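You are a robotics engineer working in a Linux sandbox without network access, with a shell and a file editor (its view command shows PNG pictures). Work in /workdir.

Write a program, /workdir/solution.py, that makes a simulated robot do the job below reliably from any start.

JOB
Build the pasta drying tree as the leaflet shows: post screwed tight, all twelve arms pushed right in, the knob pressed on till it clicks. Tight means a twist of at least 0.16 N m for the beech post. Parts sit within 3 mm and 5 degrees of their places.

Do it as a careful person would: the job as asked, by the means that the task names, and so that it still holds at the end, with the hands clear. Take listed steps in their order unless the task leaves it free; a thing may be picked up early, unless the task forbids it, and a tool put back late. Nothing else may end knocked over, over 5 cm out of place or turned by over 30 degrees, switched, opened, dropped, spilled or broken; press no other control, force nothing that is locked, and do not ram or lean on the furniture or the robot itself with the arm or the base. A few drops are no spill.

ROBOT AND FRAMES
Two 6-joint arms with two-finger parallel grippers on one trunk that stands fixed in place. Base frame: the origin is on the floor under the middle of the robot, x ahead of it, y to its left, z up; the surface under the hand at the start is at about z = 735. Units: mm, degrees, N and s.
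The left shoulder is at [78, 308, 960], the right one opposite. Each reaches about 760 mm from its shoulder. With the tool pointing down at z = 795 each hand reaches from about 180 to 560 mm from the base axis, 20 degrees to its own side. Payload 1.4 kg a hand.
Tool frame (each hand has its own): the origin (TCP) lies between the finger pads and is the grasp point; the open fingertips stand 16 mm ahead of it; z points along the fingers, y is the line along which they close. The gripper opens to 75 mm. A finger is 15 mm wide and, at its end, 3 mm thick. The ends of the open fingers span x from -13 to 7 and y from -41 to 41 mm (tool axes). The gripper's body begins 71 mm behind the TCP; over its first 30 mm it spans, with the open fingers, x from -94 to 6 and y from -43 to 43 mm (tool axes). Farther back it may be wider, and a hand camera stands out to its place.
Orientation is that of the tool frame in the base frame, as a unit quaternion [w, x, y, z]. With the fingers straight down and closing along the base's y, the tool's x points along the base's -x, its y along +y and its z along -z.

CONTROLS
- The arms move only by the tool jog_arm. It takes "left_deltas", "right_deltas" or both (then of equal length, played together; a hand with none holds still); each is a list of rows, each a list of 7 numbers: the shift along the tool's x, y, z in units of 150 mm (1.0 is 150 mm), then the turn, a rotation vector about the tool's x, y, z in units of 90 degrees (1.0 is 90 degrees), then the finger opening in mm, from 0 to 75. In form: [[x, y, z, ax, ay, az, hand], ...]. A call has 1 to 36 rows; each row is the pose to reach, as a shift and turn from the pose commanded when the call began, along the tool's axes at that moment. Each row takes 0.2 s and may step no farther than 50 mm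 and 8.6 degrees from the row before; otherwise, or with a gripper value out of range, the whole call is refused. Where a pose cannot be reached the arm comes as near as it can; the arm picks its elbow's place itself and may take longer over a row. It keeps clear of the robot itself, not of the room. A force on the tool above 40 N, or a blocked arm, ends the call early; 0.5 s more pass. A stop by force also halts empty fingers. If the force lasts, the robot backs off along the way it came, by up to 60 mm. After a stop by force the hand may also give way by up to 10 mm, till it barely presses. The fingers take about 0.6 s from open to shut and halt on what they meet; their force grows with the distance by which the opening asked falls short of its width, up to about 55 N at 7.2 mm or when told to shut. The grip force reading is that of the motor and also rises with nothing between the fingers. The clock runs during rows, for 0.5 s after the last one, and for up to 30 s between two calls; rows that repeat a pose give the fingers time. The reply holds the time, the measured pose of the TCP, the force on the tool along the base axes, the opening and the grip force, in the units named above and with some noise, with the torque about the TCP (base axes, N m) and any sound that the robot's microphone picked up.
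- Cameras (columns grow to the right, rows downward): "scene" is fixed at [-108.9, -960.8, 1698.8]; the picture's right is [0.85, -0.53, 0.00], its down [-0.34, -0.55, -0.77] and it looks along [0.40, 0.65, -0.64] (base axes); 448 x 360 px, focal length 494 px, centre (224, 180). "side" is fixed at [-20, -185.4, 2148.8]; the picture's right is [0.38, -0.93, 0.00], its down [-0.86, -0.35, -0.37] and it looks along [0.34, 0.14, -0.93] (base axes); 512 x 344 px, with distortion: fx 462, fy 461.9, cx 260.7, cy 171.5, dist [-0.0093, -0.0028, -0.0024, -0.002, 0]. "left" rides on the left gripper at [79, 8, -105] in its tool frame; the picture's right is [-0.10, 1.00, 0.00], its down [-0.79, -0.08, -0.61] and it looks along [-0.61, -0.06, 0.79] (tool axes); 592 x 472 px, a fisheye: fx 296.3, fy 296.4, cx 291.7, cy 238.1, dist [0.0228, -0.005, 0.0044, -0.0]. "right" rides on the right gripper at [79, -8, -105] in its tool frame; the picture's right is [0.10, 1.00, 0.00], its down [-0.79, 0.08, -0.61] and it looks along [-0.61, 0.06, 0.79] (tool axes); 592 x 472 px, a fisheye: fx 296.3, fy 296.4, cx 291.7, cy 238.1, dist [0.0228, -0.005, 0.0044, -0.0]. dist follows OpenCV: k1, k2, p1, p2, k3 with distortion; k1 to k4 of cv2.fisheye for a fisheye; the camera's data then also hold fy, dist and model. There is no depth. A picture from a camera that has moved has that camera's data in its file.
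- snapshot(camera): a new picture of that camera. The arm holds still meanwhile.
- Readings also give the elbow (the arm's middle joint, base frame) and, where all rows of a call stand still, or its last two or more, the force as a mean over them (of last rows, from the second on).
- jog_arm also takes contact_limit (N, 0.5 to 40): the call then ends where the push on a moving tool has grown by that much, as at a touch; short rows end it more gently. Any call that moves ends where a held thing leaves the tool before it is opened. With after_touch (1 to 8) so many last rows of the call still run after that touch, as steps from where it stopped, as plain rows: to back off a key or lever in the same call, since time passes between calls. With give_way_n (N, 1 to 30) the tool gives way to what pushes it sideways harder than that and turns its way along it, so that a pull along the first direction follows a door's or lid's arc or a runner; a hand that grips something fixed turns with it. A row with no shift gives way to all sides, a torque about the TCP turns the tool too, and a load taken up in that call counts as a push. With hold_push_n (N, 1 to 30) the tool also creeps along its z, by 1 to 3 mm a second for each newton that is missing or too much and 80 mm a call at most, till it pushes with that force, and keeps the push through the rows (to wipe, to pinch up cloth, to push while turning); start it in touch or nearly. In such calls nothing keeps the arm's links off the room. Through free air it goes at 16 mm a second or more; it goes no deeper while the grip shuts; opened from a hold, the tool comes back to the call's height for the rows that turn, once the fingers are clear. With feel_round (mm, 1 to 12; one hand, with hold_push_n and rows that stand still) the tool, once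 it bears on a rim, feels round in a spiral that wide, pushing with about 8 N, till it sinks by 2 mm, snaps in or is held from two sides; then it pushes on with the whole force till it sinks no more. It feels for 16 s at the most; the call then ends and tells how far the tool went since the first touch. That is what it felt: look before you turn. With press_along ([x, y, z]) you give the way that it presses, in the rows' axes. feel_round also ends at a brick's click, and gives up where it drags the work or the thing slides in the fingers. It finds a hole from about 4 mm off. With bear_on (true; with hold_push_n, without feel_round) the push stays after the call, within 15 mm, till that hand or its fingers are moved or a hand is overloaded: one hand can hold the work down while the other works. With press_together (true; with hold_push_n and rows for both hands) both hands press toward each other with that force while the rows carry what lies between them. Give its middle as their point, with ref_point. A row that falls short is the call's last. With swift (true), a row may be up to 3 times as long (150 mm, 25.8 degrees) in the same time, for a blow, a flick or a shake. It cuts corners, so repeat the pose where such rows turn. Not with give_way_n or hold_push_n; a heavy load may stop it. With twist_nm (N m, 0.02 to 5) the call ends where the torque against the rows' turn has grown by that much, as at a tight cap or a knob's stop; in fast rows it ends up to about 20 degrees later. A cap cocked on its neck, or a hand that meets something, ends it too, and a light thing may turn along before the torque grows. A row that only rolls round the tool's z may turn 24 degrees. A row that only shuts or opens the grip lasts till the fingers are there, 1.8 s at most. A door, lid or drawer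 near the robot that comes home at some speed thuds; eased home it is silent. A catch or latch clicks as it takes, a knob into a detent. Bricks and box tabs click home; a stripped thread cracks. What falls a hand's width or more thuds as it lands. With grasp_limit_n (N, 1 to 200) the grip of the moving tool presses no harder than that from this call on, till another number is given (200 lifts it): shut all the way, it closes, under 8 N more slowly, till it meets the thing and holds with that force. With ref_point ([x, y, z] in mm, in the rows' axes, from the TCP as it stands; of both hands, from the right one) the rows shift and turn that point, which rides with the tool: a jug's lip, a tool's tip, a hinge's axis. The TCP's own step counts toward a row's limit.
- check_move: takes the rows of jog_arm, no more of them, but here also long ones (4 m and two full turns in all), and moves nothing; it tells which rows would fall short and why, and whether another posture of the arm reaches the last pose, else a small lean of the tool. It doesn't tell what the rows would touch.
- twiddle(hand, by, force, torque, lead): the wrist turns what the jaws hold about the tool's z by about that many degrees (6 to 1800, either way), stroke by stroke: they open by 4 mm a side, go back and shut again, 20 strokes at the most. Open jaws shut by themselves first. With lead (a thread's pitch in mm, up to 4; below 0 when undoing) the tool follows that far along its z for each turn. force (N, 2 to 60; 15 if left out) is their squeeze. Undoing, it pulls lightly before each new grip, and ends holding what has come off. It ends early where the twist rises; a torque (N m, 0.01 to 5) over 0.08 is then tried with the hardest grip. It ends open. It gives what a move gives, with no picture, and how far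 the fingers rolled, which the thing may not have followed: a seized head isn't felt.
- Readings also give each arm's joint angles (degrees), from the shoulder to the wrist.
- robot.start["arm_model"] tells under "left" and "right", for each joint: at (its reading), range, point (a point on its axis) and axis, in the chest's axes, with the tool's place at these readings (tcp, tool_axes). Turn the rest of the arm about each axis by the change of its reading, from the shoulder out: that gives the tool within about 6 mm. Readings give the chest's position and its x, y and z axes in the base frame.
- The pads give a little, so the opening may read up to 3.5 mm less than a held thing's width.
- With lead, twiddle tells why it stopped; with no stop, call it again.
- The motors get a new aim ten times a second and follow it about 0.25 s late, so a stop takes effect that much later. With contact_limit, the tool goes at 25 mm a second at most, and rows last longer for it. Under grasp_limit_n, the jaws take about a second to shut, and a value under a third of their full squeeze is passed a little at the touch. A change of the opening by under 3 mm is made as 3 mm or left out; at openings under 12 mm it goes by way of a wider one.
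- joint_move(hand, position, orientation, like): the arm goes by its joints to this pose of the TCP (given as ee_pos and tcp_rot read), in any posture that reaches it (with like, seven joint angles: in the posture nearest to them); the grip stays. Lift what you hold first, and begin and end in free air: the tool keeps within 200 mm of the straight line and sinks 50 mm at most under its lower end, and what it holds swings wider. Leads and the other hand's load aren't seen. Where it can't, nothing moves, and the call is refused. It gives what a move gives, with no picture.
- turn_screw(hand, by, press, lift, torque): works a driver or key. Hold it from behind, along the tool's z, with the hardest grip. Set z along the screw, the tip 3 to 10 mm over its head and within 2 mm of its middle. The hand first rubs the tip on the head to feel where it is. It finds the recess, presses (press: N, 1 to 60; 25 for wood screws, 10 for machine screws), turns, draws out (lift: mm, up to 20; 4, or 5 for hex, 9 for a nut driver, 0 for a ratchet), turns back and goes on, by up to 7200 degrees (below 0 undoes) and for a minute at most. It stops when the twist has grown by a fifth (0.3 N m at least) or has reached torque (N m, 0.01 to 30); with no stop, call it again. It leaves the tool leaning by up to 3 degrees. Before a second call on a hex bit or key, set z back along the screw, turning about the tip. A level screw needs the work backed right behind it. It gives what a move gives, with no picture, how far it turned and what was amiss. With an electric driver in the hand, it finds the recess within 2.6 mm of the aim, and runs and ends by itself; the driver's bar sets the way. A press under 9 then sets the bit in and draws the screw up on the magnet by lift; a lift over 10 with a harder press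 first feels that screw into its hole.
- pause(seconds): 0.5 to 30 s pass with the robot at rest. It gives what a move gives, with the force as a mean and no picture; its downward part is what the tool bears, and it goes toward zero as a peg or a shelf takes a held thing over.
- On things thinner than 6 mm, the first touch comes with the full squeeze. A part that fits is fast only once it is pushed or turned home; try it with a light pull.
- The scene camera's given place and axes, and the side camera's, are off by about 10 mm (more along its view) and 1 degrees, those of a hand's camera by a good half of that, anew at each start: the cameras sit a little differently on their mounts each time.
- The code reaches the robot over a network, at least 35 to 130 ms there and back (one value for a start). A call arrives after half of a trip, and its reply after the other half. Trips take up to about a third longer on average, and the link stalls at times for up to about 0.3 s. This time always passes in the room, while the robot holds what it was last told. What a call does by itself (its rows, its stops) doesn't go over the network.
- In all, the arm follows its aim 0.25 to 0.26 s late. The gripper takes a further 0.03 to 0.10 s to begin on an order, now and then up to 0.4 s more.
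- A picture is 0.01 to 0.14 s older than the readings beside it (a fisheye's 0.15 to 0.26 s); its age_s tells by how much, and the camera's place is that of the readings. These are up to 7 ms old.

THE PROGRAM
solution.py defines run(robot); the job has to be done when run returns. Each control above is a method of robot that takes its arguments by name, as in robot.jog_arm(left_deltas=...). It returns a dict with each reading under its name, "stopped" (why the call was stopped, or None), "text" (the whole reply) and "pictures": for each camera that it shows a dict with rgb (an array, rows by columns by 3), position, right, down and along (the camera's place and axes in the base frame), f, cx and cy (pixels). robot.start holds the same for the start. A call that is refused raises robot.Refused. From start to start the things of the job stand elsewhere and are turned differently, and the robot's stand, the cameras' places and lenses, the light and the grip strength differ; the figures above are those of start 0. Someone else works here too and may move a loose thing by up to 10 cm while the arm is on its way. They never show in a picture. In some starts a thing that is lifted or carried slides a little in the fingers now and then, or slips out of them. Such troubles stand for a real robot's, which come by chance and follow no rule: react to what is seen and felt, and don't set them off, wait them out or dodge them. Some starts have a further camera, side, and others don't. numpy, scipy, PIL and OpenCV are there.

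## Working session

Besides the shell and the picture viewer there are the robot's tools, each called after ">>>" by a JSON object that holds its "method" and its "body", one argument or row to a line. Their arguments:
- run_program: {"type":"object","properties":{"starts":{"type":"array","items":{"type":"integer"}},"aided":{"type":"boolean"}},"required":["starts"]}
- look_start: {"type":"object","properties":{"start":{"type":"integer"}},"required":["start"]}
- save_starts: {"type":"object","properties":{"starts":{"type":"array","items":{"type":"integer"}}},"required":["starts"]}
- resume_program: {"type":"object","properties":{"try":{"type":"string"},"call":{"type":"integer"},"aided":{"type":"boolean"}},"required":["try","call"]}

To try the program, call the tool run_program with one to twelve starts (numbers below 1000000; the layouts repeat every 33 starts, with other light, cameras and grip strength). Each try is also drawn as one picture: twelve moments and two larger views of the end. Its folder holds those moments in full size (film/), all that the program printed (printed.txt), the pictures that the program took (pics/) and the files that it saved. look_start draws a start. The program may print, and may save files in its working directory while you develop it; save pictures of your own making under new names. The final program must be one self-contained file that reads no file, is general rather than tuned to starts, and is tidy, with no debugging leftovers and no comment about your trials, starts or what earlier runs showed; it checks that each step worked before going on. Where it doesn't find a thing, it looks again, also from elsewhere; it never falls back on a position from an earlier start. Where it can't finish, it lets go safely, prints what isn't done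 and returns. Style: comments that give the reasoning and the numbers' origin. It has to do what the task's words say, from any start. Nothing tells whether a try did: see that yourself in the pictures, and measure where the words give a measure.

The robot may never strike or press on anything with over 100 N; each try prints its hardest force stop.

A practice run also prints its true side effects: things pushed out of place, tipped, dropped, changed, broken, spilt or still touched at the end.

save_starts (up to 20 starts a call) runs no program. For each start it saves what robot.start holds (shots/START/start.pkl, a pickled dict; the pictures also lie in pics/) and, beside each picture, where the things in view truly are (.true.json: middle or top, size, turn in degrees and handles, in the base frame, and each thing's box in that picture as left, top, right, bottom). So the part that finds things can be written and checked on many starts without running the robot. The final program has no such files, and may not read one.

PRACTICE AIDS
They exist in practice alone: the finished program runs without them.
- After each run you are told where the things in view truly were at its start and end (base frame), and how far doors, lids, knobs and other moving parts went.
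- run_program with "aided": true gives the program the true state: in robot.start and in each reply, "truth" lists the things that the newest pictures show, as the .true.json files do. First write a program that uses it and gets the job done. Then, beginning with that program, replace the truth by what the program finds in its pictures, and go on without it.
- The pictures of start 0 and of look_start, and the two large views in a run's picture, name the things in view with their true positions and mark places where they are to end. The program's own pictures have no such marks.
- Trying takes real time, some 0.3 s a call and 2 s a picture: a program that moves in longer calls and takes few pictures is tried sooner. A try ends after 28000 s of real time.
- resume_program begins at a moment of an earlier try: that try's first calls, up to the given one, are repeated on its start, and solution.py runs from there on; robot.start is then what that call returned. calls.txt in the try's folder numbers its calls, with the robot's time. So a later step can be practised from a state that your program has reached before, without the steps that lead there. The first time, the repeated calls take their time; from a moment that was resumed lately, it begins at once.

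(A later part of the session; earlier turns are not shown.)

```bash
cd /workdir && W=170 ./lg.sh 018_start17 221 272 'tip|viewpoint|dowel n=.*off \[.*\]xx' | grep -v "see . dowel.* off" | head -90; cat lg.sh
```

```text
[221] see r tree n=140 share=0.93 m=2 res=0.22 [1.26 -0.29 0.34 0.09 0.07 0.12 -0.] off [0.4 -0.9 0.6]
[221] left in [0.9326424870466322, 0.784313725490196] [-0.08 0.47 -17.25]
[221] level done [380.69 27.44 759.18] 17.56
[221] CHECKPOINT fit_level3
[222] play l rows=13 t=391.1 at [504.7 348.7 814.4] lag [0.3 2.5 -2.6 0. -0. 0.6] F [-1.8 -0.2 0.3] w 28.8 
[222] play r rows=13 t=391.1 at [458.7 -336.1 813.2] lag [-0.1 0. -0.3 0.5 -0.2 -0.2] F [-2. 0.1 0.5] w 28.8 
[224] see r tree n=126 share=0.86 m=22 res=0.20 [2.29 3.12 2.22 0.09 0.18 -0.03 0.09] off [1.8 2.5 2.4]
[225] play l rows=6 t=393.3 at [532.7 364.1 762.1] lag [1.5 1.1 -0.7 0.1 -0. -0.2] F [-3. -0.4 0.8] w 28.8 
[225] play r rows=6 t=393.3 at [485.6 -318.5 763.2] lag [0.6 -0.1 -0.9 -0.2 -0.2 -0.1] F [-2.2 -0.2 0.7] w 28.8 
[226] play l rows=2 t=394.4 at [535.3 364.4 763.2] lag [-1. 0.8 -1.8 0. 0.2 -0.1] F [-3.6 0.8 0.8] w 10.8 {'grasp_limit_n': 200} 
[226] play r rows=2 t=394.4 at [486.4 -318.6 763.3] lag [-0.2 -0. -1. -0.2 0. -0.1] F [0. 0.1 1.4] w 10.8 {'grasp_limit_n': 200} 
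[227] play l rows=5 t=396.0 at [534.4 364.2 804.7] lag [0.1 1. 1.6 0.1 -0.1 -0.1] F [0.6 -0.9 -1.5] w 10.8 
[227] play r rows=5 t=396.0 at [486.6 -318.8 804.7] lag [-0.3 0.2 2.6 -0.2 0.1 -0.1] F [0.4 -0.4 -1.9] w 10.8 
[228] TRUTH marbl[381,28,752,135,0] dowel[557,373,798,26,0] dowel[399,105,905,-103,14] dowel[436,85,880,-134,2] dowel[457,51,856,-164,2] dowel[305,5,856,17,2] dowel[329,-
[229] TRUTH marbl[381,28,752,135,0] dowel[557,373,798,26,0] dowel[399,105,905,-103,14] dowel[436,85,880,-134,2] dowel[457,51,856,-164,2] dowel[305,5,856,17,2] dowel[329,-
[230] play l rows=11 t=399.0 at [328.1 189.3 935.2] lag [-0.8 -0.1 -0.8 -0.1 0.2 -0.5] F [2.2 -0.4 0.5] w 10.8 
[230] play r rows=11 t=399.0 at [430.1 -134.2 934.2] lag [0.2 1.3 0.2 0.3 0.1 0.4] F [-0.2 0.8 -1.2] w 10.8 
[231] TRUTH marbl[381,28,752,135,0] dowel[340,163,930,-72,21] dowel[399,105,905,-103,14] dowel[436,85,880,-134,2] dowel[457,51,856,-164,2] dowel[305,5,856,17,2] dowel[329
[231] see l tree n=100 share=0.98 m=7 res=0.24 [-1.32 -2.51 -0.19 0.05 -0.06 -0.34 -0.08] off [-1.4 -1.1 0.4]
[232] see r tree n=104 share=0.93 m=4 res=0.20 [-1.02 0.18 -0.67 -0.08 -0.17 0.41 0.02] off [-1.5 1.1 -0.2]
[233] play l rows=5 t=400.8 at [334. 159.3 935.4] lag [1.7 -1.3 0.4 -0.2 -0.1 0.3] F [-1.6 1.5 -0.3] w 10.8 
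[233] play r rows=5 t=400.8 at [420. -100.8 937.2] lag [1.4 0.6 0.6 -0.3 -0.2 -0.1] F [1.7 0.1 0.1] w 10.8 
[234] TRUTH marbl[381,28,752,135,0] dowel[345,131,930,-73,21] dowel[399,105,905,-103,14] dowel[436,85,880,-134,2] dowel[457,51,856,-164,2] dowel[305,5,856,17,2] dowel[329
[234] see l tree n=120 share=0.95 m=2 res=0.21 [0.6 0.66 -0.86 0.11 0.05 0.11 0.02] off [0.4 1.2 -0.4]
[235] see r tree n=106 share=0.96 m=2 res=0.17 [-0.6 0.28 -0.45 -0.05 -0.04 0.1 0.02] off [-0.9 1.1 -0.1]
[235] CHECKPOINT lined3
[236] play l rows=3 t=402.1 at [338. 152.3 937.] lag [1.4 -1.3 0.5 -0.4 -0.3 0.2] F [-1.5 1.7 -1.1] w 10.8 
[236] play r rows=3 t=402.1 at [420.3 -96.5 938.8] lag [0.5 0.4 -0. -0.2 -0.2 -0.] F [2.9 0.3 -0.5] w 10.8 
[237] play l rows=2 t=403.1 at [339.8 149.3 938.5] lag [0.6 -1.5 -0.3 -0.1 0.2 0.4] F [0.3 0.1 0.] w 10.8 
[237] play r rows=2 t=403.1 at [418.4 -95. 937.5] lag [-0.1 1. -0.3 -0.1 -0.2 -0.1] F [2.2 -0.2 1.] w 10.8 
[238] play l rows=2 t=404.1 at [339.9 147.2 937.4] lag [0.1 -1. 0. 0.2 0.1 0.2] F [-1.4 1.8 -1.8] w 10.8 
[238] play r rows=2 t=404.1 at [416.4 -92.1 936.9] lag [0.8 0.3 0. -0.2 -0.5 -0.4] F [3.4 0.3 0.6] w 10.8 
[239] play r rows=2 t=405.0 at [416.6 -92.8 936.7] lag [1.5 0.3 0.5 -0.1 -0.6 -0.3] F [2.3 -0.1 -0.7] w 10.8 
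[240] play r rows=2 t=406.0 at [417.7 -92.4 936.5] lag [1.2 -0.2 1.2 -0.2 -0.4 -0.1] F [-1.2 -0.5 -0.7] w 10.8 
[241] play r rows=2 t=407.0 at [418.5 -92.1 937.9] lag [0. -0.9 0.5 -0.3 -0. 0.1] F [-0.5 -0.8 -0.3] w 10.8 
[242] play r rows=2 t=407.9 at [417.4 -92.8 938.3] lag [-0.1 -1. -0.6 -0.2 0.1 0.2] F [-0.4 0.5 0.3] w 10.8 
[242] crept
[243] play l rows=22 t=412.9 at [339.9 142.6 937.3] lag [4.7 -8.4 5.9 -1.6 -1.2 -1.4] F [1.2 -1. -1.7] w 10.8 
[243] play r rows=22 t=412.9 at [413.6 -86.4 938.1] lag [-0.5 3.5 2.1 0.5 0.2 0.6] F [-0.8 -1.9 -2.2] w 10.8 
[244] play l rows=3 t=414.1 at [340.5 141.2 933.5] lag [5.4 -13. 3.9 -2.4 -0.8 -1.8] F [-4.2 6.5 2.1] w 10.7 
[244] play r rows=3 t=414.1 at [413.8 -84. 934.6] lag [-2.5 10.8 2.1 1.9 0.5 1.4] F [3.7 -7. 2.8] w 10.8 
[244] entered
[245] play l rows=5 t=415.7 at [336.3 159.1 937.8] lag [-0.5 0.6 -0.5 0.2 0.2 -0.3] F [1.8 -1.5 -0.6] w 10.7 
[245] play r rows=5 t=415.7 at [421.1 -104.7 935.7] lag [0.2 0.1 1. 0.1 0.3 0.4] F [-0.6 0.2 -1.5] w 10.8 
[246] play l rows=14 t=419.1 at [260.1 433.9 1039.1] lag [-0.1 -0.1 0.1 0.2 0.4 0.8] F [-2.5 -0.2 -2.8] w 10.7 
[246] play r rows=14 t=419.1 at [255. -439.8 1041.2] lag [-1.1 -0.6 0.6 -0.3 0.2 -0.3] F [0.4 0.1 -1.3] w 10.8 
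[247] TRUTH marbl[381,34,752,140,0] dowel[276,441,1022,33,30] dowel[390,113,905,-97,16] dowel[430,96,880,-129,2] dowel[454,64,856,-158,2] dowel[307,4,856,22,2] dowel[334,
[249] play l rows=13 t=422.5 at [325.2 190.6 934.] lag [1.2 -2. 0.6 -0.1 -0.5 -0.9] F [1.1 -1. 0.8] w 10.8 
[249] play r rows=13 t=422.5 at [429.5 -135.8 935.] lag [0.9 1.9 -0.4 0.1 0.1 0.5] F [-1.5 0. -0.6] w 10.8 
[250] TRUTH marbl[381,34,752,140,0] dowel[337,163,929,-71,21] dowel[390,113,905,-97,16] dowel[430,96,880,-129,2] dowel[454,64,856,-158,2] dowel[307,4,856,22,2] dowel[334,
[250] see l tree n=103 share=0.95 m=5 res=0.16 [0.44 4.3 -1.09 0.25 -0.03 0.1 0.15] off [0.2 -1.5 -0.7]
[251] see r tree n=97 share=0.93 m=12 res=0.20 [-0.47 2.93 -0.62 -0.05 -0.06 3.91 0.02] off [-0.8 0.3 -0.3]
[252] play l rows=6 t=424.6 at [326.7 159.3 936.5] lag [2.3 -2.2 0.4 -0.1 -0.3 0.4] F [-1.2 1.9 -1.] w 10.8 
[252] play r rows=6 t=424.6 at [429.2 -93. 937.8] lag [1. 0.8 -0.6 -0.1 0.1 0.1] F [-2.9 -0.5 -0.3] w 10.8 
[253] TRUTH marbl[381,34,752,140,0] dowel[339,132,931,-70,21] dowel[390,113,905,-97,16] dowel[430,96,880,-129,2] dowel[454,64,856,-158,2] dowel[307,4,856,22,2] dowel[334,
[253] see l tree n=118 share=0.95 m=1 res=0.20 [-0.06 0.28 -0.36 0.04 0.09 0. 0.1] off [0.1 -0.5 -0.3]
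[254] see r tree n=103 share=0.94 m=2 res=0.22 [-0.6 0.76 -0.32 -0.04 -0.06 0. -0.03] off [-0.6 0.1 -0.2]
[254] CHECKPOINT lined3
[255] play l rows=3 t=425.9 at [332.1 153.3 938.8] lag [-0. -0.3 -1.3 0.1 -0.1 0.4] F [-1.7 1.1 -1.] w 10.8 
[255] play r rows=3 t=425.9 at [427.5 -89.2 937.9] lag [0.6 0.6 -0.4 -0.5 -0.1 -0.3] F [2.7 -0.5 0.6] w 10.8 
[256] play l rows=2 t=426.9 at [330.6 152.2 937.6] lag [0.8 -1. -1.1 0.3 -0. 0.5] F [0.7 0.9 1.4] w 10.8 
[256] play r rows=2 t=426.9 at [425. -87.1 936.1] lag [1. 0.9 0.9 -0.3 -0.5 -0.2] F [3.6 1.6 -0.2] w 10.8 
[257] play l rows=2 t=427.9 at [331.2 150.7 935.9] lag [1.6 -1.5 0.7 0.2 -0.4 0.5] F [-2. 1.4 -1.2] w 10.8 
[257] play r rows=2 t=427.9 at [424.6 -85.1 937.2] lag [1.2 0.6 1. -0.1 -0.1 -0.3] F [2.5 0.5 0.3] w 10.8 
[258] play l rows=2 t=428.9 at [332.1 149.4 938.] lag [1.4 -0.7 0.5 -0.3 -0.2 0.4] F [1.7 -0.9 0.4] w 10.8 
[258] crept
[259] play l rows=22 t=433.9 at [333. 143.4 938.] lag [5.9 -7. 6.4 -1.7 -1.8 -0.8] F [0.9 -0.2 -3.] w 10.8 
[259] play r rows=22 t=433.9 at [424. -75.2 939.3] lag [-3.2 1.5 0.9 0.2 0.6 0.3] F [-1.6 -0.2 -3.2] w 10.8 
[260] play l rows=3 t=435.0 at [334.8 141.8 932.8] lag [4.9 -10.7 4.6 -2.3 -0.9 -1.4] F [-4.6 6.1 1.3] w 10.6 
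[260] play r rows=3 t=435.0 at [420.2 -68.1 938.1] lag [-2.6 1.8 -1.4 -0.2 0.7 0.2] F [0.7 -3.7 2.] w 10.8 
[260] entered
[261] play l rows=5 t=436.6 at [329.2 161.3 937.7] lag [-1.5 0.6 -0.5 0.3 0.2 -0.3] F [1. -2.5 0.3] w 10.7 
[262] play l rows=11 t=439.4 at [260.6 433.5 1039.1] lag [-0.6 0.3 0.2 0.1 0.5 0.8] F [-1.9 -0.9 -2.3] w 10.6 
[263] TRUTH marbl[380,38,752,143,0] dowel[276,441,1022,33,28] dowel[385,117,905,-94,18] dowel[427,102,880,-127,2] dowel[452,71,856,-156,2] dowel[308,4,856,25,2] dowel[336
[264] play l rows=11 t=442.2 at [315.8 191.6 933.9] lag [0.8 -1.8 0.5 -0.2 -0.4 -0.7] F [1.7 -0.4 1.7] w 10.6 
[265] TRUTH marbl[380,38,752,143,0] dowel[329,165,929,-68,22] dowel[385,117,905,-94,18] dowel[427,102,880,-127,2] dowel[452,71,856,-156,2] dowel[308,4,856,25,2] dowel[336
[265] see l tree n=101 share=0.96 m=2 res=0.15 [-1.37 2.38 -0.68 0.12 0. 0.01 0.13] off [-0.4 -2.3 -0.7]
[266] play l rows=5 t=443.9 at [325.5 161.3 935.8] lag [2.2 -1.3 1.2 -0.3 0. 0.4] F [-0.7 0.7 -0.5] w 10.6 
[267] TRUTH marbl[380,38,752,143,0] dowel[338,135,930,-70,22] dowel[385,117,905,-94,19] dowel[427,102,880,-127,2] dowel[452,71,856,-156,2] dowel[308,4,856,25,2] dowel[336
[267] see l tree n=116 share=0.96 m=3 res=0.19 [0.51 1.4 -0.48 0.1 0.06 0.07 0.15] off [0.4 -1.6 -0.5]
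[267] CHECKPOINT lined3
[268] play r rows=2 t=445.0 at [419.3 -65.8 938.4] lag [-5.4 7.7 0. 1.6 1.4 0.9] F [-0.4 -6.7 0.4] w 10.8 
[269] play l rows=3 t=446.1 at [331.5 155.2 941.] lag [-0.2 -0.2 -0.5 0. 0.3 0.6] F [-0.8 0.1 -0.7] w 10.6 
[270] play l rows=2 t=447.1 at [329.6 153.5 939.2] lag [0.3 -0.2 -0.4 0.2 0.3 0.2] F [-0.6 1.1 -0.8] w 10.6 
[271] play l rows=2 t=448.1 at [330.3 153.1 938.4] lag [0.7 -1.2 0.4 -0.3 -0.2 -0.2] F [-2.4 2.1 -0.9] w 10.6 
[272] play l rows=2 t=449.0 at [329.5 152.9 938.] lag [1.9 -2.1 1.6 -0.4 -0.6 -0.3] F [1.2 -1.4 1.1] w 10.6 
#!/bin/bash
# lg.sh rundir from to [regex to exclude]
grep -E "^\[" /workdir/runs/$1/dbg.txt | awk -v a=$2 -v b=$3 '{ if (match($0,/^\[[0-9]+\]/)) n=substr($0,2,RLENGTH-2)+0; if (n>=a && n<=b) print }' | grep -vE "${4:-^XXX}" | sed -E 's/ +/ /g; s/\[ /[/g; s/ \]/]/g; s/array//g; s/dowel arm/d/g' | sed -E "s/\[?\('stop[^)]*\)\]?,?//g" | cut -c1-${W:-210}
```

```bash
cd /workdir && W=150 ./lg.sh 018_start17 225 312 'viewpoint|play|CHECK' | grep -E "see l dowel.*held|see l tree|tip left|TRUTH" | awk '/tip left/{c++; if (c>1) next} !/tip left/{c=0} {print}' | cut -c1-140 | head -70; python3 - <<'E'
import json
for l in open('/workdir/runs/018_start17/calls.jsonl'):
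    d=json.loads(l)
    if d['n']==234:
        t=d['r']['truth']; t=t['things'] if isinstance(t,dict) else t
        for x in t:
            if x['name'] in('beech post',) or x['centre'][2]>920: print(x)
E
```

```text
[228] TRUTH marbl[381,28,752,135,0] dowel[557,373,798,26,0] dowel[399,105,905,-103,14] dowel[436,85,880,-134,2] dowel[457,51,856,-164,2] dow
[228] see l dowel n=43 share=0.95 m=1 res=0.10 [0.11 0.03 1.06 0.05 -0.1 -0.12 0.04] held off [1.5 2.7 0.4]
[229] TRUTH marbl[381,28,752,135,0] dowel[557,373,798,26,0] dowel[399,105,905,-103,14] dowel[436,85,880,-134,2] dowel[457,51,856,-164,2] dow
[231] TRUTH marbl[381,28,752,135,0] dowel[340,163,930,-72,21] dowel[399,105,905,-103,14] dowel[436,85,880,-134,2] dowel[457,51,856,-164,2] d
[231] see l tree n=100 share=0.98 m=7 res=0.24 [-1.32 -2.51 -0.19 0.05 -0.06 -0.34 -0.08] off [-1.4 -1.1 0.4]
[231] see l dowel n=46 share=0.67 m=1 res=0.08 [0.15 0.2 -0.18 0.15 0.05 0.13 0.05] held off [-0.7 2.4 -0.1]
[234] TRUTH marbl[381,28,752,135,0] dowel[345,131,930,-73,21] dowel[399,105,905,-103,14] dowel[436,85,880,-134,2] dowel[457,51,856,-164,2] d
[234] see l tree n=120 share=0.95 m=2 res=0.21 [0.6 0.66 -0.86 0.11 0.05 0.11 0.02] off [0.4 1.2 -0.4]
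[234] tip left [0.06 3.33 14.5] [True, True]
[247] TRUTH marbl[381,34,752,140,0] dowel[276,441,1022,33,30] dowel[390,113,905,-97,16] dowel[430,96,880,-129,2] dowel[454,64,856,-158,2] do
[247] see l dowel n=41 share=0.98 m=18 res=0.18 [0.63 0.13 0.34 0.43 -0.66 -0.05 0.1] held off [0.3 2.8 -2.1]
[250] TRUTH marbl[381,34,752,140,0] dowel[337,163,929,-71,21] dowel[390,113,905,-97,16] dowel[430,96,880,-129,2] dowel[454,64,856,-158,2] do
[250] see l tree n=103 share=0.95 m=5 res=0.16 [0.44 4.3 -1.09 0.25 -0.03 0.1 0.15] off [0.2 -1.5 -0.7]
[250] see l dowel n=45 share=0.55 m=1 res=0.14 [-0.17 0.18 0.35 -0.21 -0.07 -0.09 0.05] held off [-0.6 2. -0.1]
[253] TRUTH marbl[381,34,752,140,0] dowel[339,132,931,-70,21] dowel[390,113,905,-97,16] dowel[430,96,880,-129,2] dowel[454,64,856,-158,2] do
[253] see l tree n=118 share=0.95 m=1 res=0.20 [-0.06 0.28 -0.36 0.04 0.09 0. 0.1] off [0.1 -0.5 -0.3]
[253] tip left [-1.27 3.02 12.11] [False, True]
[263] TRUTH marbl[380,38,752,143,0] dowel[276,441,1022,33,28] dowel[385,117,905,-94,18] dowel[427,102,880,-127,2] dowel[452,71,856,-156,2] d
[263] see l dowel n=40 share=0.95 m=27 res=0.32 [0.12 -0.38 0.24 0.25 -0.43 -0.14 0.17] held off [1. 2.7 -2.3]
[265] TRUTH marbl[380,38,752,143,0] dowel[329,165,929,-68,22] dowel[385,117,905,-94,18] dowel[427,102,880,-127,2] dowel[452,71,856,-156,2] d
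[265] see l tree n=101 share=0.96 m=2 res=0.15 [-1.37 2.38 -0.68 0.12 0. 0.01 0.13] off [-0.4 -2.3 -0.7]
[265] see l dowel n=46 share=0.57 m=3 res=0.10 [-0.47 0.22 0.87 -0.52 -0.22 -0.2 0.09] held off [-0.4 1.6 -0.6]
[267] TRUTH marbl[380,38,752,143,0] dowel[338,135,930,-70,22] dowel[385,117,905,-94,19] dowel[427,102,880,-127,2] dowel[452,71,856,-156,2] d
[267] see l tree n=116 share=0.96 m=3 res=0.19 [0.51 1.4 -0.48 0.1 0.06 0.07 0.15] off [0.4 -1.6 -0.5]
[267] tip left [-0.94 3.66 11.42] [False]
[280] TRUTH marbl[380,38,752,142,0] dowel[277,442,1026,34,16] dowel[384,117,904,-93,23] dowel[427,102,880,-127,2] dowel[452,71,856,-156,2] d
[280] see l dowel n=43 share=0.31 m=19 res=0.40 [-1.14 0.07 -0.94 -0.11 0.04 -0.14 -0.04] held off [-1. 2.6 -6.9]
[280] see l dowel n=42 share=0.95 m=23 res=0.12 [5.59 4.45 19.07 7.38 -10.78 0.43 0.03] held off [0.5 2.5 -2.7]
[282] TRUTH marbl[380,38,752,142,0] dowel[327,164,929,-68,20] dowel[384,117,904,-93,23] dowel[427,102,880,-127,2] dowel[452,71,856,-156,2] d
[282] see l tree n=85 share=0.87 m=1 res=0.12 [0.53 2.46 -0.41 0.05 -0.05 0.03 0.09] off [0.6 -0. -0.4]
[282] see l dowel n=46 share=0.66 m=1 res=0.15 [-0.3 -0.23 0.72 -0.37 -0.14 -0.16 0.01] held off [0.1 3.3 -0.5]
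[284] TRUTH marbl[380,38,752,142,0] dowel[340,137,931,-69,21] dowel[384,117,904,-93,23] dowel[427,102,880,-127,2] dowel[452,71,856,-156,2] d
[284] see l tree n=95 share=0.93 m=2 res=0.15 [-0.67 0.29 -0.37 0.03 0. 2. 0.05] off [-0.2 -0.4 -0.4]
[284] tip left [-0.18 -0.2 12.37] [True]
[294] TRUTH marbl[380,38,752,142,0] dowel[276,445,1026,35,12] dowel[384,117,904,-93,23] dowel[427,102,880,-127,2] dowel[452,70,856,-156,2] d
[294] see l dowel n=43 share=0.93 m=50 res=0.22 [-0.01 -0.29 2.98 1.1 -1.46 -0.16 0.09] held off [-0.3 1.2 -2.2]
[294] see l dowel n=41 share=0.95 m=1 res=0.05 [0.73 0.68 5.47 1.88 -2.72 0.09 0.02] held off [0.2 1.7 -1.6]
[296] TRUTH marbl[380,38,752,142,0] dowel[321,165,929,-66,20] dowel[384,117,904,-93,23] dowel[427,102,880,-127,2] dowel[452,71,856,-156,2] d
[296] see l tree n=77 share=0.87 m=1 res=0.16 [0.97 1.36 -0.4 0.15 -0.02 0.12 0.06] off [1. 0.5 -0.5]
[296] see l dowel n=48 share=0.71 m=0 res=0.09 [0.01 -0.17 0.22 -0.21 -0.07 -0.06 -0.] held off [-0.1 3. -0.8]
[298] TRUTH marbl[380,38,752,142,0] dowel[339,135,931,-67,21] dowel[384,117,904,-93,23] dowel[427,102,880,-127,2] dowel[452,71,856,-156,2] d
[298] see l tree n=88 share=0.94 m=1 res=0.17 [-0.72 -0.99 -0. -0.05 0.06 -0.03 0.05] off [0.2 -0.9 -0.2]
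[298] tip left [0.6 -0.79 11.5] [True]
{'name': 'dowel arm', 'centre': [345.0, 131.0, 930.0], 'size': [150.0, 12.0, 12.0], 'yaw': -73.0, 'tilt': 21, 'foot_top_z': [922.0, 937.0]}
{'name': 'dowel arm', 'centre': [413.0, -73.0, 931.0], 'size': [150.0, 12.0, 12.0], 'yaw': 109.0, 'tilt': 21, 'foot_top_z': [922.0, 939.0]}
{'name': 'beech post', 'centre': [381.0, 28.0, 884.0], 'size': [44.0, 44.0, 250.0], 'yaw': 18.0, 'tilt': 0, 'foot_top_z': [759.0, 1009.0]}
```

```bash
cd /workdir && cat t_lined.py; ls runs | tail -30 | tr '\n' ' '; ls runs/018_start17 | head -60 | tr '\n' ' '
```

```text
from harness import *
import re
g=load(None,[]); g['DBG']['file']=None; g['DBG']['robot']=None; np.set_printoptions(precision=1,suppress=True,floatmode='fixed',sign=' ')
for d in sys.argv[1:]:
    L={l['n']:l for l in map(json.loads,open(d+'/calls.jsonl'))}; seen=set()
    for f in sorted(glob.glob(d+'/ck_*lined*'),key=lambda f:int(f.split('ck_')[1].split('_')[0])):
        n=int(f.split('ck_')[1].split('_')[0]); job=g['restore'](open(f,'rb').read())
        if job.level in seen: continue
        seen.add(job.level); out={a:[job.tip(a,job.held(a)[0])] for a in job.arms}
        for k in range(1,4):
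            job.note(L[n+k]['r'])
            for a in job.arms: out[a].append(job.tip(a,job.held(a)[0]))
        for a in job.arms: print(d[-7:],job.level,a.name[0],*out[a],'BLOCKED' if out[a][-1][2]>-9 else '')
013_start11 013_start14 013_start3 013_start6 013_start9 014_start0 015_start0 015_start11 015_start14 015_start3 015_start6 015_start9 016_start11 016_start12 016_start2 016_start3 016_start4 016_start9 017_start13 017_start19 017_start2 017_start26 017_start4 017_start7 018_start13 018_start17 018_start27 018_start28 018_start5 018_start8 calls.jsonl calls.txt ck_100_fit_level0.bin ck_114_lined0.bin ck_12_erect_post0.bin ck_131_fit_level1.bin ck_145_lined1.bin ck_162_fit_level2.bin ck_176_lined2.bin ck_188_lined2.bin ck_204_lined2.bin ck_221_fit_level3.bin ck_235_lined3.bin ck_254_lined3.bin ck_267_lined3.bin ck_284_lined3.bin ck_298_lined3.bin ck_314_fit_level4.bin ck_328_lined4.bin ck_348_lined4.bin ck_369_lined4.bin ck_384_lined4.bin ck_401_fit_level5.bin ck_415_lined5.bin ck_434_lined5.bin ck_448_press_knob6.bin ck_56_screw_post0.bin dbg.txt film film.png pics printed.txt solution.py 
```

```bash
cd /workdir && cat > t_bias.py <<'E'
from harness import *
g=load(None,[]); g['DBG']['file']=None; g['DBG']['robot']=None; G=type('G',(),g); np.set_printoptions(precision=1,suppress=True,floatmode='fixed',sign=' ')
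hd=g['heading']
for d in sys.argv[1:]:
    L={l['n']:l for l in map(json.loads,open('runs/'+d+'/calls.jsonl'))}; R={'left':[],'right':[]}
    for f in sorted(glob.glob('runs/'+d+'/ck_*lined*'),key=lambda f:int(f.split('ck_')[1].split('_')[0])):
        n=int(f.split('ck_')[1].split('_')[0])
        try: job=g['restore'](open(f,'rb').read())
        except Exception as e: print(d,e); break
        T=[]
        for k in (n,n-1):
            t=L[k]['r'].get('truth') or []; T+=t['things'] if isinstance(t,dict) else t
        post=[t for t in T if t['name']=='beech post']
        if not post: continue
        post=post[0]; pc=np.array(post['centre'])
        for a in job.arms:
            dw=job.held(a)[0]
            if dw.fast: continue
            W=dw.world(); mid=g['middle'](W); t=min([t for t in T if t['name']=='dowel arm'],key=lambda t:np.linalg.norm(t['centre']-mid))
            az=g['azimuth'](W[:3,2]); taz=az+g['wrap'](t['yaw']-az,180); M=job.tree.pose@g['hole_frame'](*job.hole(a))
            haz=g['azimuth'](M[:3,2]); thaz=haz+g['wrap'](post['yaw']+30*job.level-haz,90)
            tip=np.array(t['centre'])-75*hd(taz); tip[2]=np.mean(t['foot_top_z'])/2+t['centre'][2]/2-75*W[2,2]
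            v=tip-np.r_[pc[:2],759+100+24*job.level]; true=np.array([v[2],v@hd(thaz+90),v@hd(thaz)-22])
            v=g['place'](W)-g['place'](M); est=np.array([v[2],v@hd(haz+90),v@hd(haz)-22])
            tl=np.radians(t['tilt']); pitch=np.degrees((np.ptp(t['foot_top_z'])-12*(np.cos(tl)+np.sin(tl)))/150)
            R[a.name].append(np.r_[true-est,taz-az,thaz-haz,pitch,abs(np.degrees(W[2,2]))])
    for a,v in R.items():
        if v: v=np.array(v); print(d[:3],d[9:].rjust(2),a[0],len(v),'true-est up,side,out',v[:,:3].mean(0),'sd',v[:,:3].std(0),'yaw d,h',v[:,3:5].mean(0),'pitch',v[:,5:].mean(0))
E
python3 t_bias.py 018_start13 018_start5 018_start17 018_start28 017_start13 017_start19 017_start2 017_start26 017_start4 017_start7 016_start11 016_start12 016_start2 016_start3 016_start4 016_start9
```

```text
018 13 l 7 true-est up,side,out [-0.0 -0.1 -1.5] sd [ 0.8  0.6  0.3] yaw d,h [ 0.0  0.2] pitch [ 0.3  0.3]
018 13 r 6 true-est up,side,out [ 0.0 -0.1 -1.4] sd [ 0.3  0.7  0.5] yaw d,h [ 0.2  0.1] pitch [ 0.2  0.3]
018  5 l 7 true-est up,side,out [-0.2 -0.3 -0.4] sd [ 0.5  0.7  0.8] yaw d,h [-0.4 -0.1] pitch [ 0.2  0.2]
018  5 r 6 true-est up,side,out [-0.6  0.6 -1.5] sd [ 0.3  0.5  0.6] yaw d,h [ 0.0 -0.2] pitch [ 0.2  0.1]
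018 17 l 16 true-est up,side,out [-0.1 -0.1 -2.8] sd [ 0.3  0.8  0.8] yaw d,h [-0.1  1.4] pitch [ 0.2  0.2]
018 17 r 10 true-est up,side,out [-0.5 -0.4 -1.2] sd [ 0.2  0.8  0.6] yaw d,h [ 0.4  0.7] pitch [ 0.2  0.2]
018 28 l 13 true-est up,side,out [-0.1  0.1 -1.8] sd [ 1.5  1.4  0.8] yaw d,h [-0.0  0.3] pitch [ 1.1  0.3]
018 28 r 9 true-est up,side,out [ 0.2 -0.4 -1.8] sd [ 0.8  0.9  0.7] yaw d,h [ 0.4  0.3] pitch [ 0.9  0.2]
017 13 l 20 true-est up,side,out [ 0.3 -0.1 -1.2] sd [ 0.3  0.7  0.3] yaw d,h [-0.0  0.6] pitch [ 0.2  0.2]
017 13 r 47 true-est up,side,out [-3.1  1.2 -1.4] sd [ 2.1  1.3  0.8] yaw d,h [-0.5  0.1] pitch [ 2.4  0.5]
017 19 l 8 true-est up,side,out [-0.1  0.4 -1.3] sd [ 0.3  0.6  0.5] yaw d,h [-0.4 -0.1] pitch [ 0.3  0.2]
017 19 r 7 true-est up,side,out [-0.6  0.4 -2.9] sd [ 0.7  0.6  0.7] yaw d,h [ 0.1 -0.2] pitch [ 0.4  0.3]
017  2 l 9 true-est up,side,out [-0.1  0.5 -2.4] sd [ 0.4  0.7  0.7] yaw d,h [ 0.2 -0.0] pitch [ 0.0  0.2]
017  2 r 16 true-est up,side,out [-1.4  0.0 -2.5] sd [ 0.3  0.7  1.2] yaw d,h [ 0.5 -0.3] pitch [ 3.2  0.2]
017 26 l 13 true-est up,side,out [-0.9 -0.2 -1.0] sd [ 0.9  0.5  0.8] yaw d,h [-0.4  0.0] pitch [ 0.7  0.4]
017 26 r 17 true-est up,side,out [-0.4  0.8 -2.1] sd [ 1.4  0.9  1.2] yaw d,h [ 0.1 -0.8] pitch [ 1.2  0.4]
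017  4 l 9 true-est up,side,out [-0.0  0.1 -1.5] sd [ 0.3  0.3  0.9] yaw d,h [-0.1  0.1] pitch [ 0.3  0.3]
017  4 r 14 true-est up,side,out [-0.6 -0.2 -2.2] sd [ 0.5  0.5  0.6] yaw d,h [ 0.2 -0.2] pitch [ 0.2  0.2]
017  7 l 6 true-est up,side,out [-0.5 -0.4 -1.0] sd [ 0.1  0.4  0.6] yaw d,h [-0.1 -0.0] pitch [ 0.2  0.3]
017  7 r 8 true-est up,side,out [-1.0  0.8 -2.4] sd [ 0.2  0.6  0.5] yaw d,h [ 0.3 -0.1] pitch [ 0.5  0.2]
016 11 l 7 true-est up,side,out [-0.2  0.6 -0.9] sd [ 0.3  0.7  0.9] yaw d,h [-0.3  0.5] pitch [ 0.1  0.1]
016 11 r 6 true-est up,side,out [-1.3  0.5 -0.9] sd [ 0.1  0.7  0.3] yaw d,h [ 0.5  0.3] pitch [ 0.6  0.2]
016 12 l 6 true-est up,side,out [-1.6 -1.1 -1.6] sd [ 0.4  0.3  0.4] yaw d,h [-0.2 -0.2] pitch [ 0.3  0.3]
016 12 r 6 true-est up,side,out [-1.0  0.3 -0.9] sd [ 0.5  1.0  1.3] yaw d,h [ 0.6 -0.2] pitch [ 0.3  0.2]
016  2 l 10 true-est up,side,out [ 2.9  7.5 -9.2] sd [  4.8  11.3   6.6] yaw d,h [-5.2 -0.8] pitch [ 12.7   0.8]
016  2 r 12 true-est up,side,out [-2.1 -0.3 -3.2] sd [ 2.0  1.8  2.8] yaw d,h [ 0.7 -0.8] pitch [ 1.0  0.5]
016  3 l 6 true-est up,side,out [ 0.4  1.1 -1.6] sd [ 0.5  0.3  0.4] yaw d,h [-0.7  0.2] pitch [-0.0  0.1]
016  3 r 6 true-est up,side,out [-0.1  0.3 -2.3] sd [ 0.9  1.5  1.2] yaw d,h [ 0.3  0.2] pitch [ 0.2  0.1]
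016  4 l 32 true-est up,side,out [ 11.3  18.6   5.3] sd [  5.8  10.3   4.2] yaw d,h [-11.9   0.0] pitch [ 29.4   0.2]
016  4 r 29 true-est up,side,out [-0.6  0.3 -1.6] sd [ 0.8  2.1  2.0] yaw d,h [ 0.1 -0.8] pitch [ 0.2  0.1]
016  9 l 6 true-est up,side,out [ 0.7 -0.3 -1.6] sd [ 0.3  0.6  0.7] yaw d,h [-0.1 -0.1] pitch [ 0.2  0.2]
016  9 r 6 true-est up,side,out [-0.6 -0.2 -1.7] sd [ 0.5  0.7  1.0] yaw d,h [ 0.8 -0.1] pitch [ 0.2  0.2]
```

```bash
cd /workdir && cat > t_jam.py <<'E'
from harness import *
g=load(None,[]); g['DBG']['file']=None; g['DBG']['robot']=None; G=type('G',(),g); np.set_printoptions(precision=1,suppress=True,floatmode='fixed',sign=' ',linewidth=200)
d=sys.argv[1]; L={l['n']:l for l in map(json.loads,open('runs/'+d+'/calls.jsonl'))}
for n in map(int,sys.argv[2:]):
    job=g['restore'](open(glob.glob(f'runs/{d}/ck_{n}_lined*')[0],'rb').read()); k=n+1; out={a:[] for a in job.arms}; after=0
    while L[k]['name']=='jog_arm' and after<3:
        job.note(L[k]['r']); rows=max(len(v) for kk,v in L[k]['kw'].items() if kk.endswith('deltas'))
        after+=after>0 or rows>15
        for a in job.arms:
            r=L[k]['kw'].get(a.name+'_deltas')
            if r:
                r=np.array(r[-1]); a.told=g['joints_for'](a.side,g['chain'](a.side,a.told)[0]@g['frame'](g['rot'](r[3:6]*90),r[:3]*150))
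                M=job.mouth(a)[:3,:3]
                out[a].append(f"{k} {a.name[0]} rows {rows:2} tip {job.tip(a,job.held(a)[0])} jlag {a.told-a.read} F {a.force@M} T {(10*a.torque@M)} tilt {g['between'](job.held(a)[0].world()[:3,2],M[:,2]):.1f}")
        k+=1
    for a in job.arms: print('\n'.join(out[a][-4:]))
    print()
E
python3 t_jam.py 018_start17 235 254 298 328;python3 t_jam.py 018_start13 251
```

```text
238 l rows  2 tip [-0.4 -0.7  1.9] jlag [ 0.2  0.3 -0.3  0.1  0.4  0.3] F [ 1.3  1.5  2.1] T [ 0.2  0.2 -0.4] tilt 0.4
243 l rows 22 tip [-1.0 -0.1 -2.5] jlag [ 0.1  0.2 -0.5 -1.6 -1.3 -0.5] F [ 1.9 -0.0 -1.3] T [-1.2 -3.3 -0.5] tilt 0.8
244 l rows  3 tip [ 8.4  1.8 -3.5] jlag [ 0.1  0.9 -0.7 -2.3 -2.2 -0.3] F [-2.8  0.9  7.5] T [-1.7  2.0 -1.1] tilt 3.1
245 l rows  5 tip [-0.5 -1.2 14.3] jlag [-0.0  0.1 -0.1  0.4 -0.2 -0.3] F [ 1.1 -0.9 -2.0] T [-0.4 -0.4 -0.4] tilt 0.4
242 r rows  2 tip [-1.2  0.8  2.5] jlag [-0.1  0.1 -0.1  0.3  0.0 -0.4] F [-0.4 -0.1 -0.6] T [ 0.0  0.5  0.2] tilt 0.2
243 r rows 22 tip [-4.6 -1.0 -4.8] jlag [ 0.1  0.2 -0.6  0.4 -0.7 -0.2] F [ 1.4 -2.2  1.6] T [-0.6  0.1  0.3] tilt 1.4
244 r rows  3 tip [ 5.8 -1.0 -6.7] jlag [ 0.6  0.4 -0.5 -0.4 -2.1  0.1] F [-1.9  2.5  7.8] T [-0.1  2.6 -0.6] tilt 2.4
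245 r rows  5 tip [ 1.5 -0.0 15.0] jlag [-0.1  0.3 -0.7  0.9 -0.4 -0.5] F [ 1.1 -1.1 -0.4] T [ 0.3 -0.3  0.1] tilt 0.5

258 l rows  2 tip [-0.1  0.0  1.8] jlag [-0.1  0.1 -0.1 -0.4  0.2  0.4] F [ 0.2 -1.3 -1.5] T [ 0.4  0.3 -0.2] tilt 0.4
259 l rows 22 tip [-1.6  0.6 -4.2] jlag [-0.1 -0.2 -0.2 -2.2 -0.7 -0.4] F [ 3.0  0.6 -0.5] T [ 1.2 -4.5  0.5] tilt 0.4
260 l rows  3 tip [ 8.8  2.4 -5.8] jlag [-0.0  0.4 -0.5 -2.1 -1.9 -0.2] F [-2.1  1.3  7.4] T [-1.4  1.8 -0.4] tilt 2.8
261 l rows  5 tip [-0.3 -2.1 13.9] jlag [ 0.2 -0.1 -0.0  0.5  0.0 -0.2] F [-0.3 -0.1 -2.7] T [-0.7  0.1 -0.2] tilt 0.5
256 r rows  2 tip [ 0.5 -1.0  4.1] jlag [ 0.2 -0.1  0.0 -0.4  0.6  0.3] F [ 1.9  3.4 -0.2] T [-0.5  0.4  0.2] tilt 0.1
257 r rows  2 tip [ 0.0 -0.3  2.2] jlag [ 0.0  0.1 -0.4  0.0  0.2  0.3] F [ 0.8  2.4  0.4] T [ 0.1  0.3 -0.3] tilt 0.3
259 r rows 22 tip [-3.6  3.5 -7.5] jlag [ 0.1 -0.1 -0.1  0.7 -0.5  0.1] F [ 2.2 -2.8 -0.4] T [ 0.4 -1.6  0.5] tilt 1.5
260 r rows  3 tip [ -0.1   2.5 -15.4] jlag [ 0.2  0.3 -0.2  0.6 -0.1  0.2] F [-2.1  0.2  3.7] T [ 0.3  2.4  0.0] tilt 0.2

304 l rows  2 tip [ 0.9  0.6  1.8] jlag [-0.0  0.1 -0.3  0.2 -0.1  0.2] F [-0.6  1.0  0.7] T [-0.1 -0.1 -0.1] tilt 0.1
305 l rows 22 tip [ -5.9  -1.0 -13.0] jlag [-0.0  0.1 -0.3 -0.2  0.2  0.1] F [ 2.9  1.2  0.6] T [ 0.1 -0.9  0.0] tilt 2.8
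306 l rows  3 tip [ -0.1   1.0 -14.0] jlag [-0.1  0.4 -0.2 -0.8 -0.3  0.1] F [-0.4  0.7  5.5] T [-0.1  2.3  0.1] tilt 0.6
307 l rows  5 tip [ -2.1  -0.1 -16.6] jlag [  0.3  -0.0  -0.5 -10.0  -4.2   0.1] F [ 0.0 -0.1  8.3] T [ 0.2 -1.7 -0.4] tilt 0.5
299 r rows  2 tip [ -1.4   0.8 -19.4] jlag [ 0.1  0.3 -0.3  0.2 -1.7 -0.3] F [-0.3 -3.6  2.2] T [-0.2  0.4  0.4] tilt 0.2
306 r rows  3 tip [ -1.1   0.8 -18.2] jlag [ 0.1  0.3 -0.2  0.3 -0.1  0.1] F [ 1.1 -1.4 -0.8] T [ 0.1 -0.2  0.1] tilt 0.1
307 r rows  5 tip [ -2.9   0.2 -21.4] jlag [ 0.7  0.3 -0.3 -0.4 -7.7  0.1] F [  0.9   0.2  10.6] T [-0.3 -0.1 -0.2] tilt 0.7

331 l rows  2 tip [-0.9 -0.6  3.0] jlag [-0.0  0.7 -0.7 -0.1  0.1  0.3] F [ 1.1  1.9  2.1] T [ 0.5 -0.1  0.3] tilt 0.3
336 l rows 22 tip [-0.6 -0.6 -2.6] jlag [ 0.2 -0.1 -0.3 -2.1 -1.2 -0.2] F [ 5.0  3.1  1.1] T [-0.1 -3.8  0.4] tilt 0.5
337 l rows  3 tip [ 8.4  0.6 -3.4] jlag [ 0.2  0.7 -0.3 -2.7 -2.3 -0.9] F [-3.8  0.2  8.0] T [-1.9  1.7  0.9] tilt 3.4
338 l rows  5 tip [-1.5  2.1 13.0] jlag [ 0.1  0.1 -0.3  0.4  0.9 -0.7] F [ 2.3 -1.0 -5.6] T [-0.3 -2.9  0.6] tilt 0.8
335 r rows  2 tip [-0.4  0.2  3.6] jlag [ 0.0  0.4 -0.2  0.1 -0.3 -0.2] F [-0.5 -0.4 -0.5] T [ 0.3 -0.4 -0.2] tilt 0.2
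336 r rows 22 tip [-3.5 -1.6 -5.0] jlag [ 0.2 -0.0  0.0 -0.4 -1.0  0.2] F [ 1.5 -3.3  1.8] T [ 0.1 -0.5  0.7] tilt 1.5
337 r rows  3 tip [ 5.7 -1.7 -6.4] jlag [ 0.5  0.3 -0.2 -1.0 -2.2  0.1] F [-4.0  1.2  7.7] T [-0.2  3.9 -0.9] tilt 2.6
338 r rows  5 tip [  0.6   0.5  14.7] jlag [-0.2  0.0  0.0  0.1 -0.5 -0.3] F [-0.2 -2.9 -0.1] T [ 0.0 -0.5  0.4] tilt 0.4

257 l rows  2 tip [-0.3  0.1  2.7] jlag [ 0.1 -0.3  0.1 -0.3  0.1  0.1] F [ 0.7  0.2 -0.7] T [ 0.3 -0.3 -0.2] tilt 0.1
258 l rows 22 tip [-3.4 -1.4 -4.9] jlag [-0.2 -0.4 -0.3 -1.4 -1.1 -0.1] F [ 5.4 -1.5 -2.9] T [ 0.3 -3.5  0.1] tilt 0.9
259 l rows  3 tip [ -0.4   0.1 -17.3] jlag [-0.0  0.4 -0.6  0.6 -0.0  0.4] F [-0.8  1.2  2.7] T [ 0.2  0.4  0.1] tilt 0.4
260 l rows  5 tip [ -2.9  -1.9 -20.1] jlag [ 0.4 -0.2 -0.7 -8.2 -3.9  0.1] F [  2.2   3.2  10.9] T [-0.2 -0.9 -0.8] tilt 0.3
254 r rows  2 tip [-1.0 -0.3  2.4] jlag [ 0.1  0.1 -0.3 -0.1 -0.1  0.5] F [ 0.2 -1.0  0.4] T [-0.5 -0.2  0.2] tilt 0.1
258 r rows 22 tip [-5.9  0.7 -7.7] jlag [ 0.1 -0.1 -0.1 -0.1 -0.4  0.3] F [ 1.4 -4.1 -0.1] T [-0.8 -1.5  0.3] tilt 2.1
259 r rows  3 tip [ -1.4  -0.4 -17.3] jlag [ 0.3  0.1 -0.2 -0.1  0.5  0.2] F [-1.1 -0.4  2.7] T [ 0.0  2.2  0.5] tilt 0.6
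260 r rows  5 tip [ -3.0  -0.7 -20.5] jlag [ 0.9  0.3 -0.3  0.7 -7.3  0.0] F [-0.9  1.0 12.6] T [ 0.5  1.9  0.3] tilt 0.9
```

```bash
cd /workdir && cat build.py && cat > e7.py <<'E'
def experiment(job):
    self = job; arms = self.arms
    def show(tag):
        for arm in arms:
            M = self.mouth(arm)[:3, :3]
            dbg('E', tag, arm.name[0], self.tip(arm, self.held(arm)[0]).round(1), 'F', (arm.force @ M).round(1), 'T', (arm.torque @ M).round(2), 'tilt', between(self.held(arm)[0].world()[:3, 2], M[:, 2]))
    def to(arms, depth, aside, pace=3):
        self.glide({arm: shifted(self.aim(arm, depth), self.mouth(arm)[:3, :2] @ aside) for arm in arms}, pace, relative=True)
    self.glide({arm: self.aim(arm, -40) for arm in arms})
    plan = [('s', 0, 0), ('s', 0, 0), ('s', -1.5, 0), ('s', 1.5, 0), ('s', 0, 1.5), ('s', 0, -1.5), ('s', 0, 0), ('s', -2.7, 0), ('s', 2.7, 0), ('s', 0, 2.7), ('s', 0, -2.7),
            ('s', 0, 0), ('f', 0, 0), ('f', -2.7, 0), ('f', 2.7, 0), ('f', 0, 2.7), ('f', 0, -2.7), ('s', 0, 0)]
    dirty = False
    for kind, x, y in plan:
        aside = np.array([x, y], float); dbg('E ---- trial', kind, aside)
        try:
            if dirty:
                self.rest(*arms)
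                for arm in arms: self.see_held(self.picture(arm), *self.held(arm))
            self.loosen(self.tree, flat(2, 1.5))
            self.line_up(arms); dbg('E tree', place(self.tree.pose), self.facing())
            going = arms
            for depth in (-8, -5, -4, -4, -4, -4, -4):
                to(going, depth, aside, GENTLE)
                going = [arm for arm in going if depth < -4 or norm(self.tip(arm, *self.held(arm))[:2] - aside) > 0.7]
            show('crept')
            to(arms, 5, aside); show('at5')
            if kind == 'f':
                ways = {arm: -self.mouth(arm)[:3, 2] for arm in arms}; moves = {}
                for arm in arms:
                    count = np.arange(20); radii = 5 * np.minimum(np.minimum(count / 7, 1), (19 - count) / 3)
                    circles = (radii[:, None] * heading(55 * count)) @ along(ways[arm])[:3, :3].T
                    base = shifted(arm.tool(), self.mouth(arm)[:3, :2] @ (aside - self.tip(arm, *self.held(arm))[:2]))
                    moves[arm] = [(arm.reading_for(shifted(base, by)) + arm.told - arm.q, 0) for by in circles]
                self.play(moves); show('felt')
            tips = {arm: self.tip(arm, *self.held(arm)) for arm in arms}
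            going = [arm for arm in arms if tips[arm][2] < -1.5]
            dirty = len(going) < 2
            for depth in (10, 15):
                to(going, depth, np.zeros(2)); show(f'at{depth}')
                going = [arm for arm in going if self.tip(arm, *self.held(arm))[2] < 4 - depth]
            dirty |= len(going) < 2
            self.glide({arm: self.aim(arm, min(self.depth(arm), 15) - 4) for arm in arms}, GENTLE)
            self.glide({arm: self.aim(arm, -15) for arm in arms}, GENTLE)
        except Mishap as e:
            dbg('E mishap', e); dirty = True
E
python3 build.py exp=e7.py ck=runs/018_start17/ck_176_lined2.bin && sed -n 174,178p runs/018_start17/calls.txt | cut -c1-150
```

```text
"""build.py [final] [exp=file.py] [ck=path.bin] [out=path]"""
import sys,re,base64,glob
a=dict(x.split('=') if '=' in x else (x,1) for x in sys.argv[1:])
P=[open(f).read() for f in sorted(glob.glob('/workdir/src/p[0-9]_*.py'))]
if 'final' in a:
    s=''.join(l for l in ''.join(P).splitlines(True) if not l.rstrip().endswith('#D'))
else:
    s=P[0]+open('/workdir/src/dev_head.py').read()+''.join(P[1:])
    if 'exp' in a: s+='\n'+open(a['exp']).read()
    if 'ck' in a:
        f=glob.glob(a['ck'])[0]; n=int(f.split('ck_')[-1].split('_')[0]); s+=f'\nSTATE="{base64.b64encode(open(f,"rb").read()).decode()}"\nFIRST_CALL={n}\n'; print(f,n)
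    s+=open('/workdir/src/dev_tail.py').read()
compile(s,'solution.py','exec'); open(a.get('out','/workdir/solution.py'),'w').write(s)
runs/018_start17/ck_176_lined2.bin 176
174 321.4 s jog_arm
175 321.4 s snapshot
176 321.5 s snapshot
177 322.8 s jog_arm
178 323.9 s jog_arm
```

>>> {"method": "resume_program", "body": {
  "try": "018_start17",
  "call": 176,
  "aided": true
}}

```text
start 17: the program ran to its end; ended at 663 s after 302 calls; force stops 0; side effects: pt arm9 is still touched; picture: runs/019_start17/film.png
truly, at the start (base frame, mm): marble foot middle [527.0, 117.0, 752.0], turned 2.0 degrees; dowel arm middle [523.0, 444.0, 757.0], turned 26.0 degrees; dowel arm middle [539.0, 410.0, 757.0], turned 26.0 degrees; dowel arm middle [556.0, 376.0, 757.0], turned 26.0 degrees; dowel arm middle [573.0, 342.0, 757.0], turned 26.0 degrees; dowel arm middle [590.0, 307.0, 757.0], turned 26.0 degrees; dowel arm middle [606.0, 273.0, 757.0], turned 26.0 degrees; dowel arm middle [445.0, -206.0, 757.0], turned 33.0 degrees; dowel arm middle [466.0, -238.0, 757.0], turned 33.0 degrees; dowel arm middle [487.0, -269.0, 757.0], turned 33.0 degrees; dowel arm middle [508.0, -301.0, 757.0], turned 33.0 degrees; dowel arm middle [529.0, -333.0, 757.0], turned 33.0 degrees; dowel arm middle [550.0, -365.0, 757.0], turned 33.0 degrees; beech post middle [351.0, 216.0, 872.0], turned -109.0 degrees; red top knob middle [437.0, -91.0, 751.0], turned 116.0 degrees; arm holder middle [497.0, -285.0, 746.0], turned -57.0 degrees
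truly, at the end (base frame, mm): marble foot middle [379.0, 27.0, 752.0], turned 165.0 degrees; dowel arm middle [523.0, 442.0, 757.0], turned 26.0 degrees; dowel arm middle [540.0, 408.0, 757.0], turned 26.0 degrees; dowel arm middle [556.0, 374.0, 757.0], turned 26.0 degrees; dowel arm middle [335.0, 429.0, 741.0], turned 2.0 degrees; dowel arm middle [398.0, 104.0, 880.0], turned -104.0 degrees; dowel arm middle [433.0, 86.0, 856.0], turned -133.0 degrees; dowel arm middle [325.0, -31.0, 856.0], turned 47.0 degrees; dowel arm middle [364.0, -51.0, 880.0], turned 79.0 degrees; dowel arm middle [361.0, -385.0, 988.0], turned 7.0 degrees; dowel arm middle [508.0, -302.0, 757.0], turned 34.0 degrees; dowel arm middle [529.0, -334.0, 757.0], turned 34.0 degrees; dowel arm middle [550.0, -365.0, 757.0], turned 34.0 degrees; beech post middle [379.0, 27.0, 884.0], turned 48.0 degrees; red top knob middle [358.0, -379.0, 757.0], turned -118.0 degrees; arm holder middle [498.0, -287.0, 746.0], turned -56.0 degrees
```

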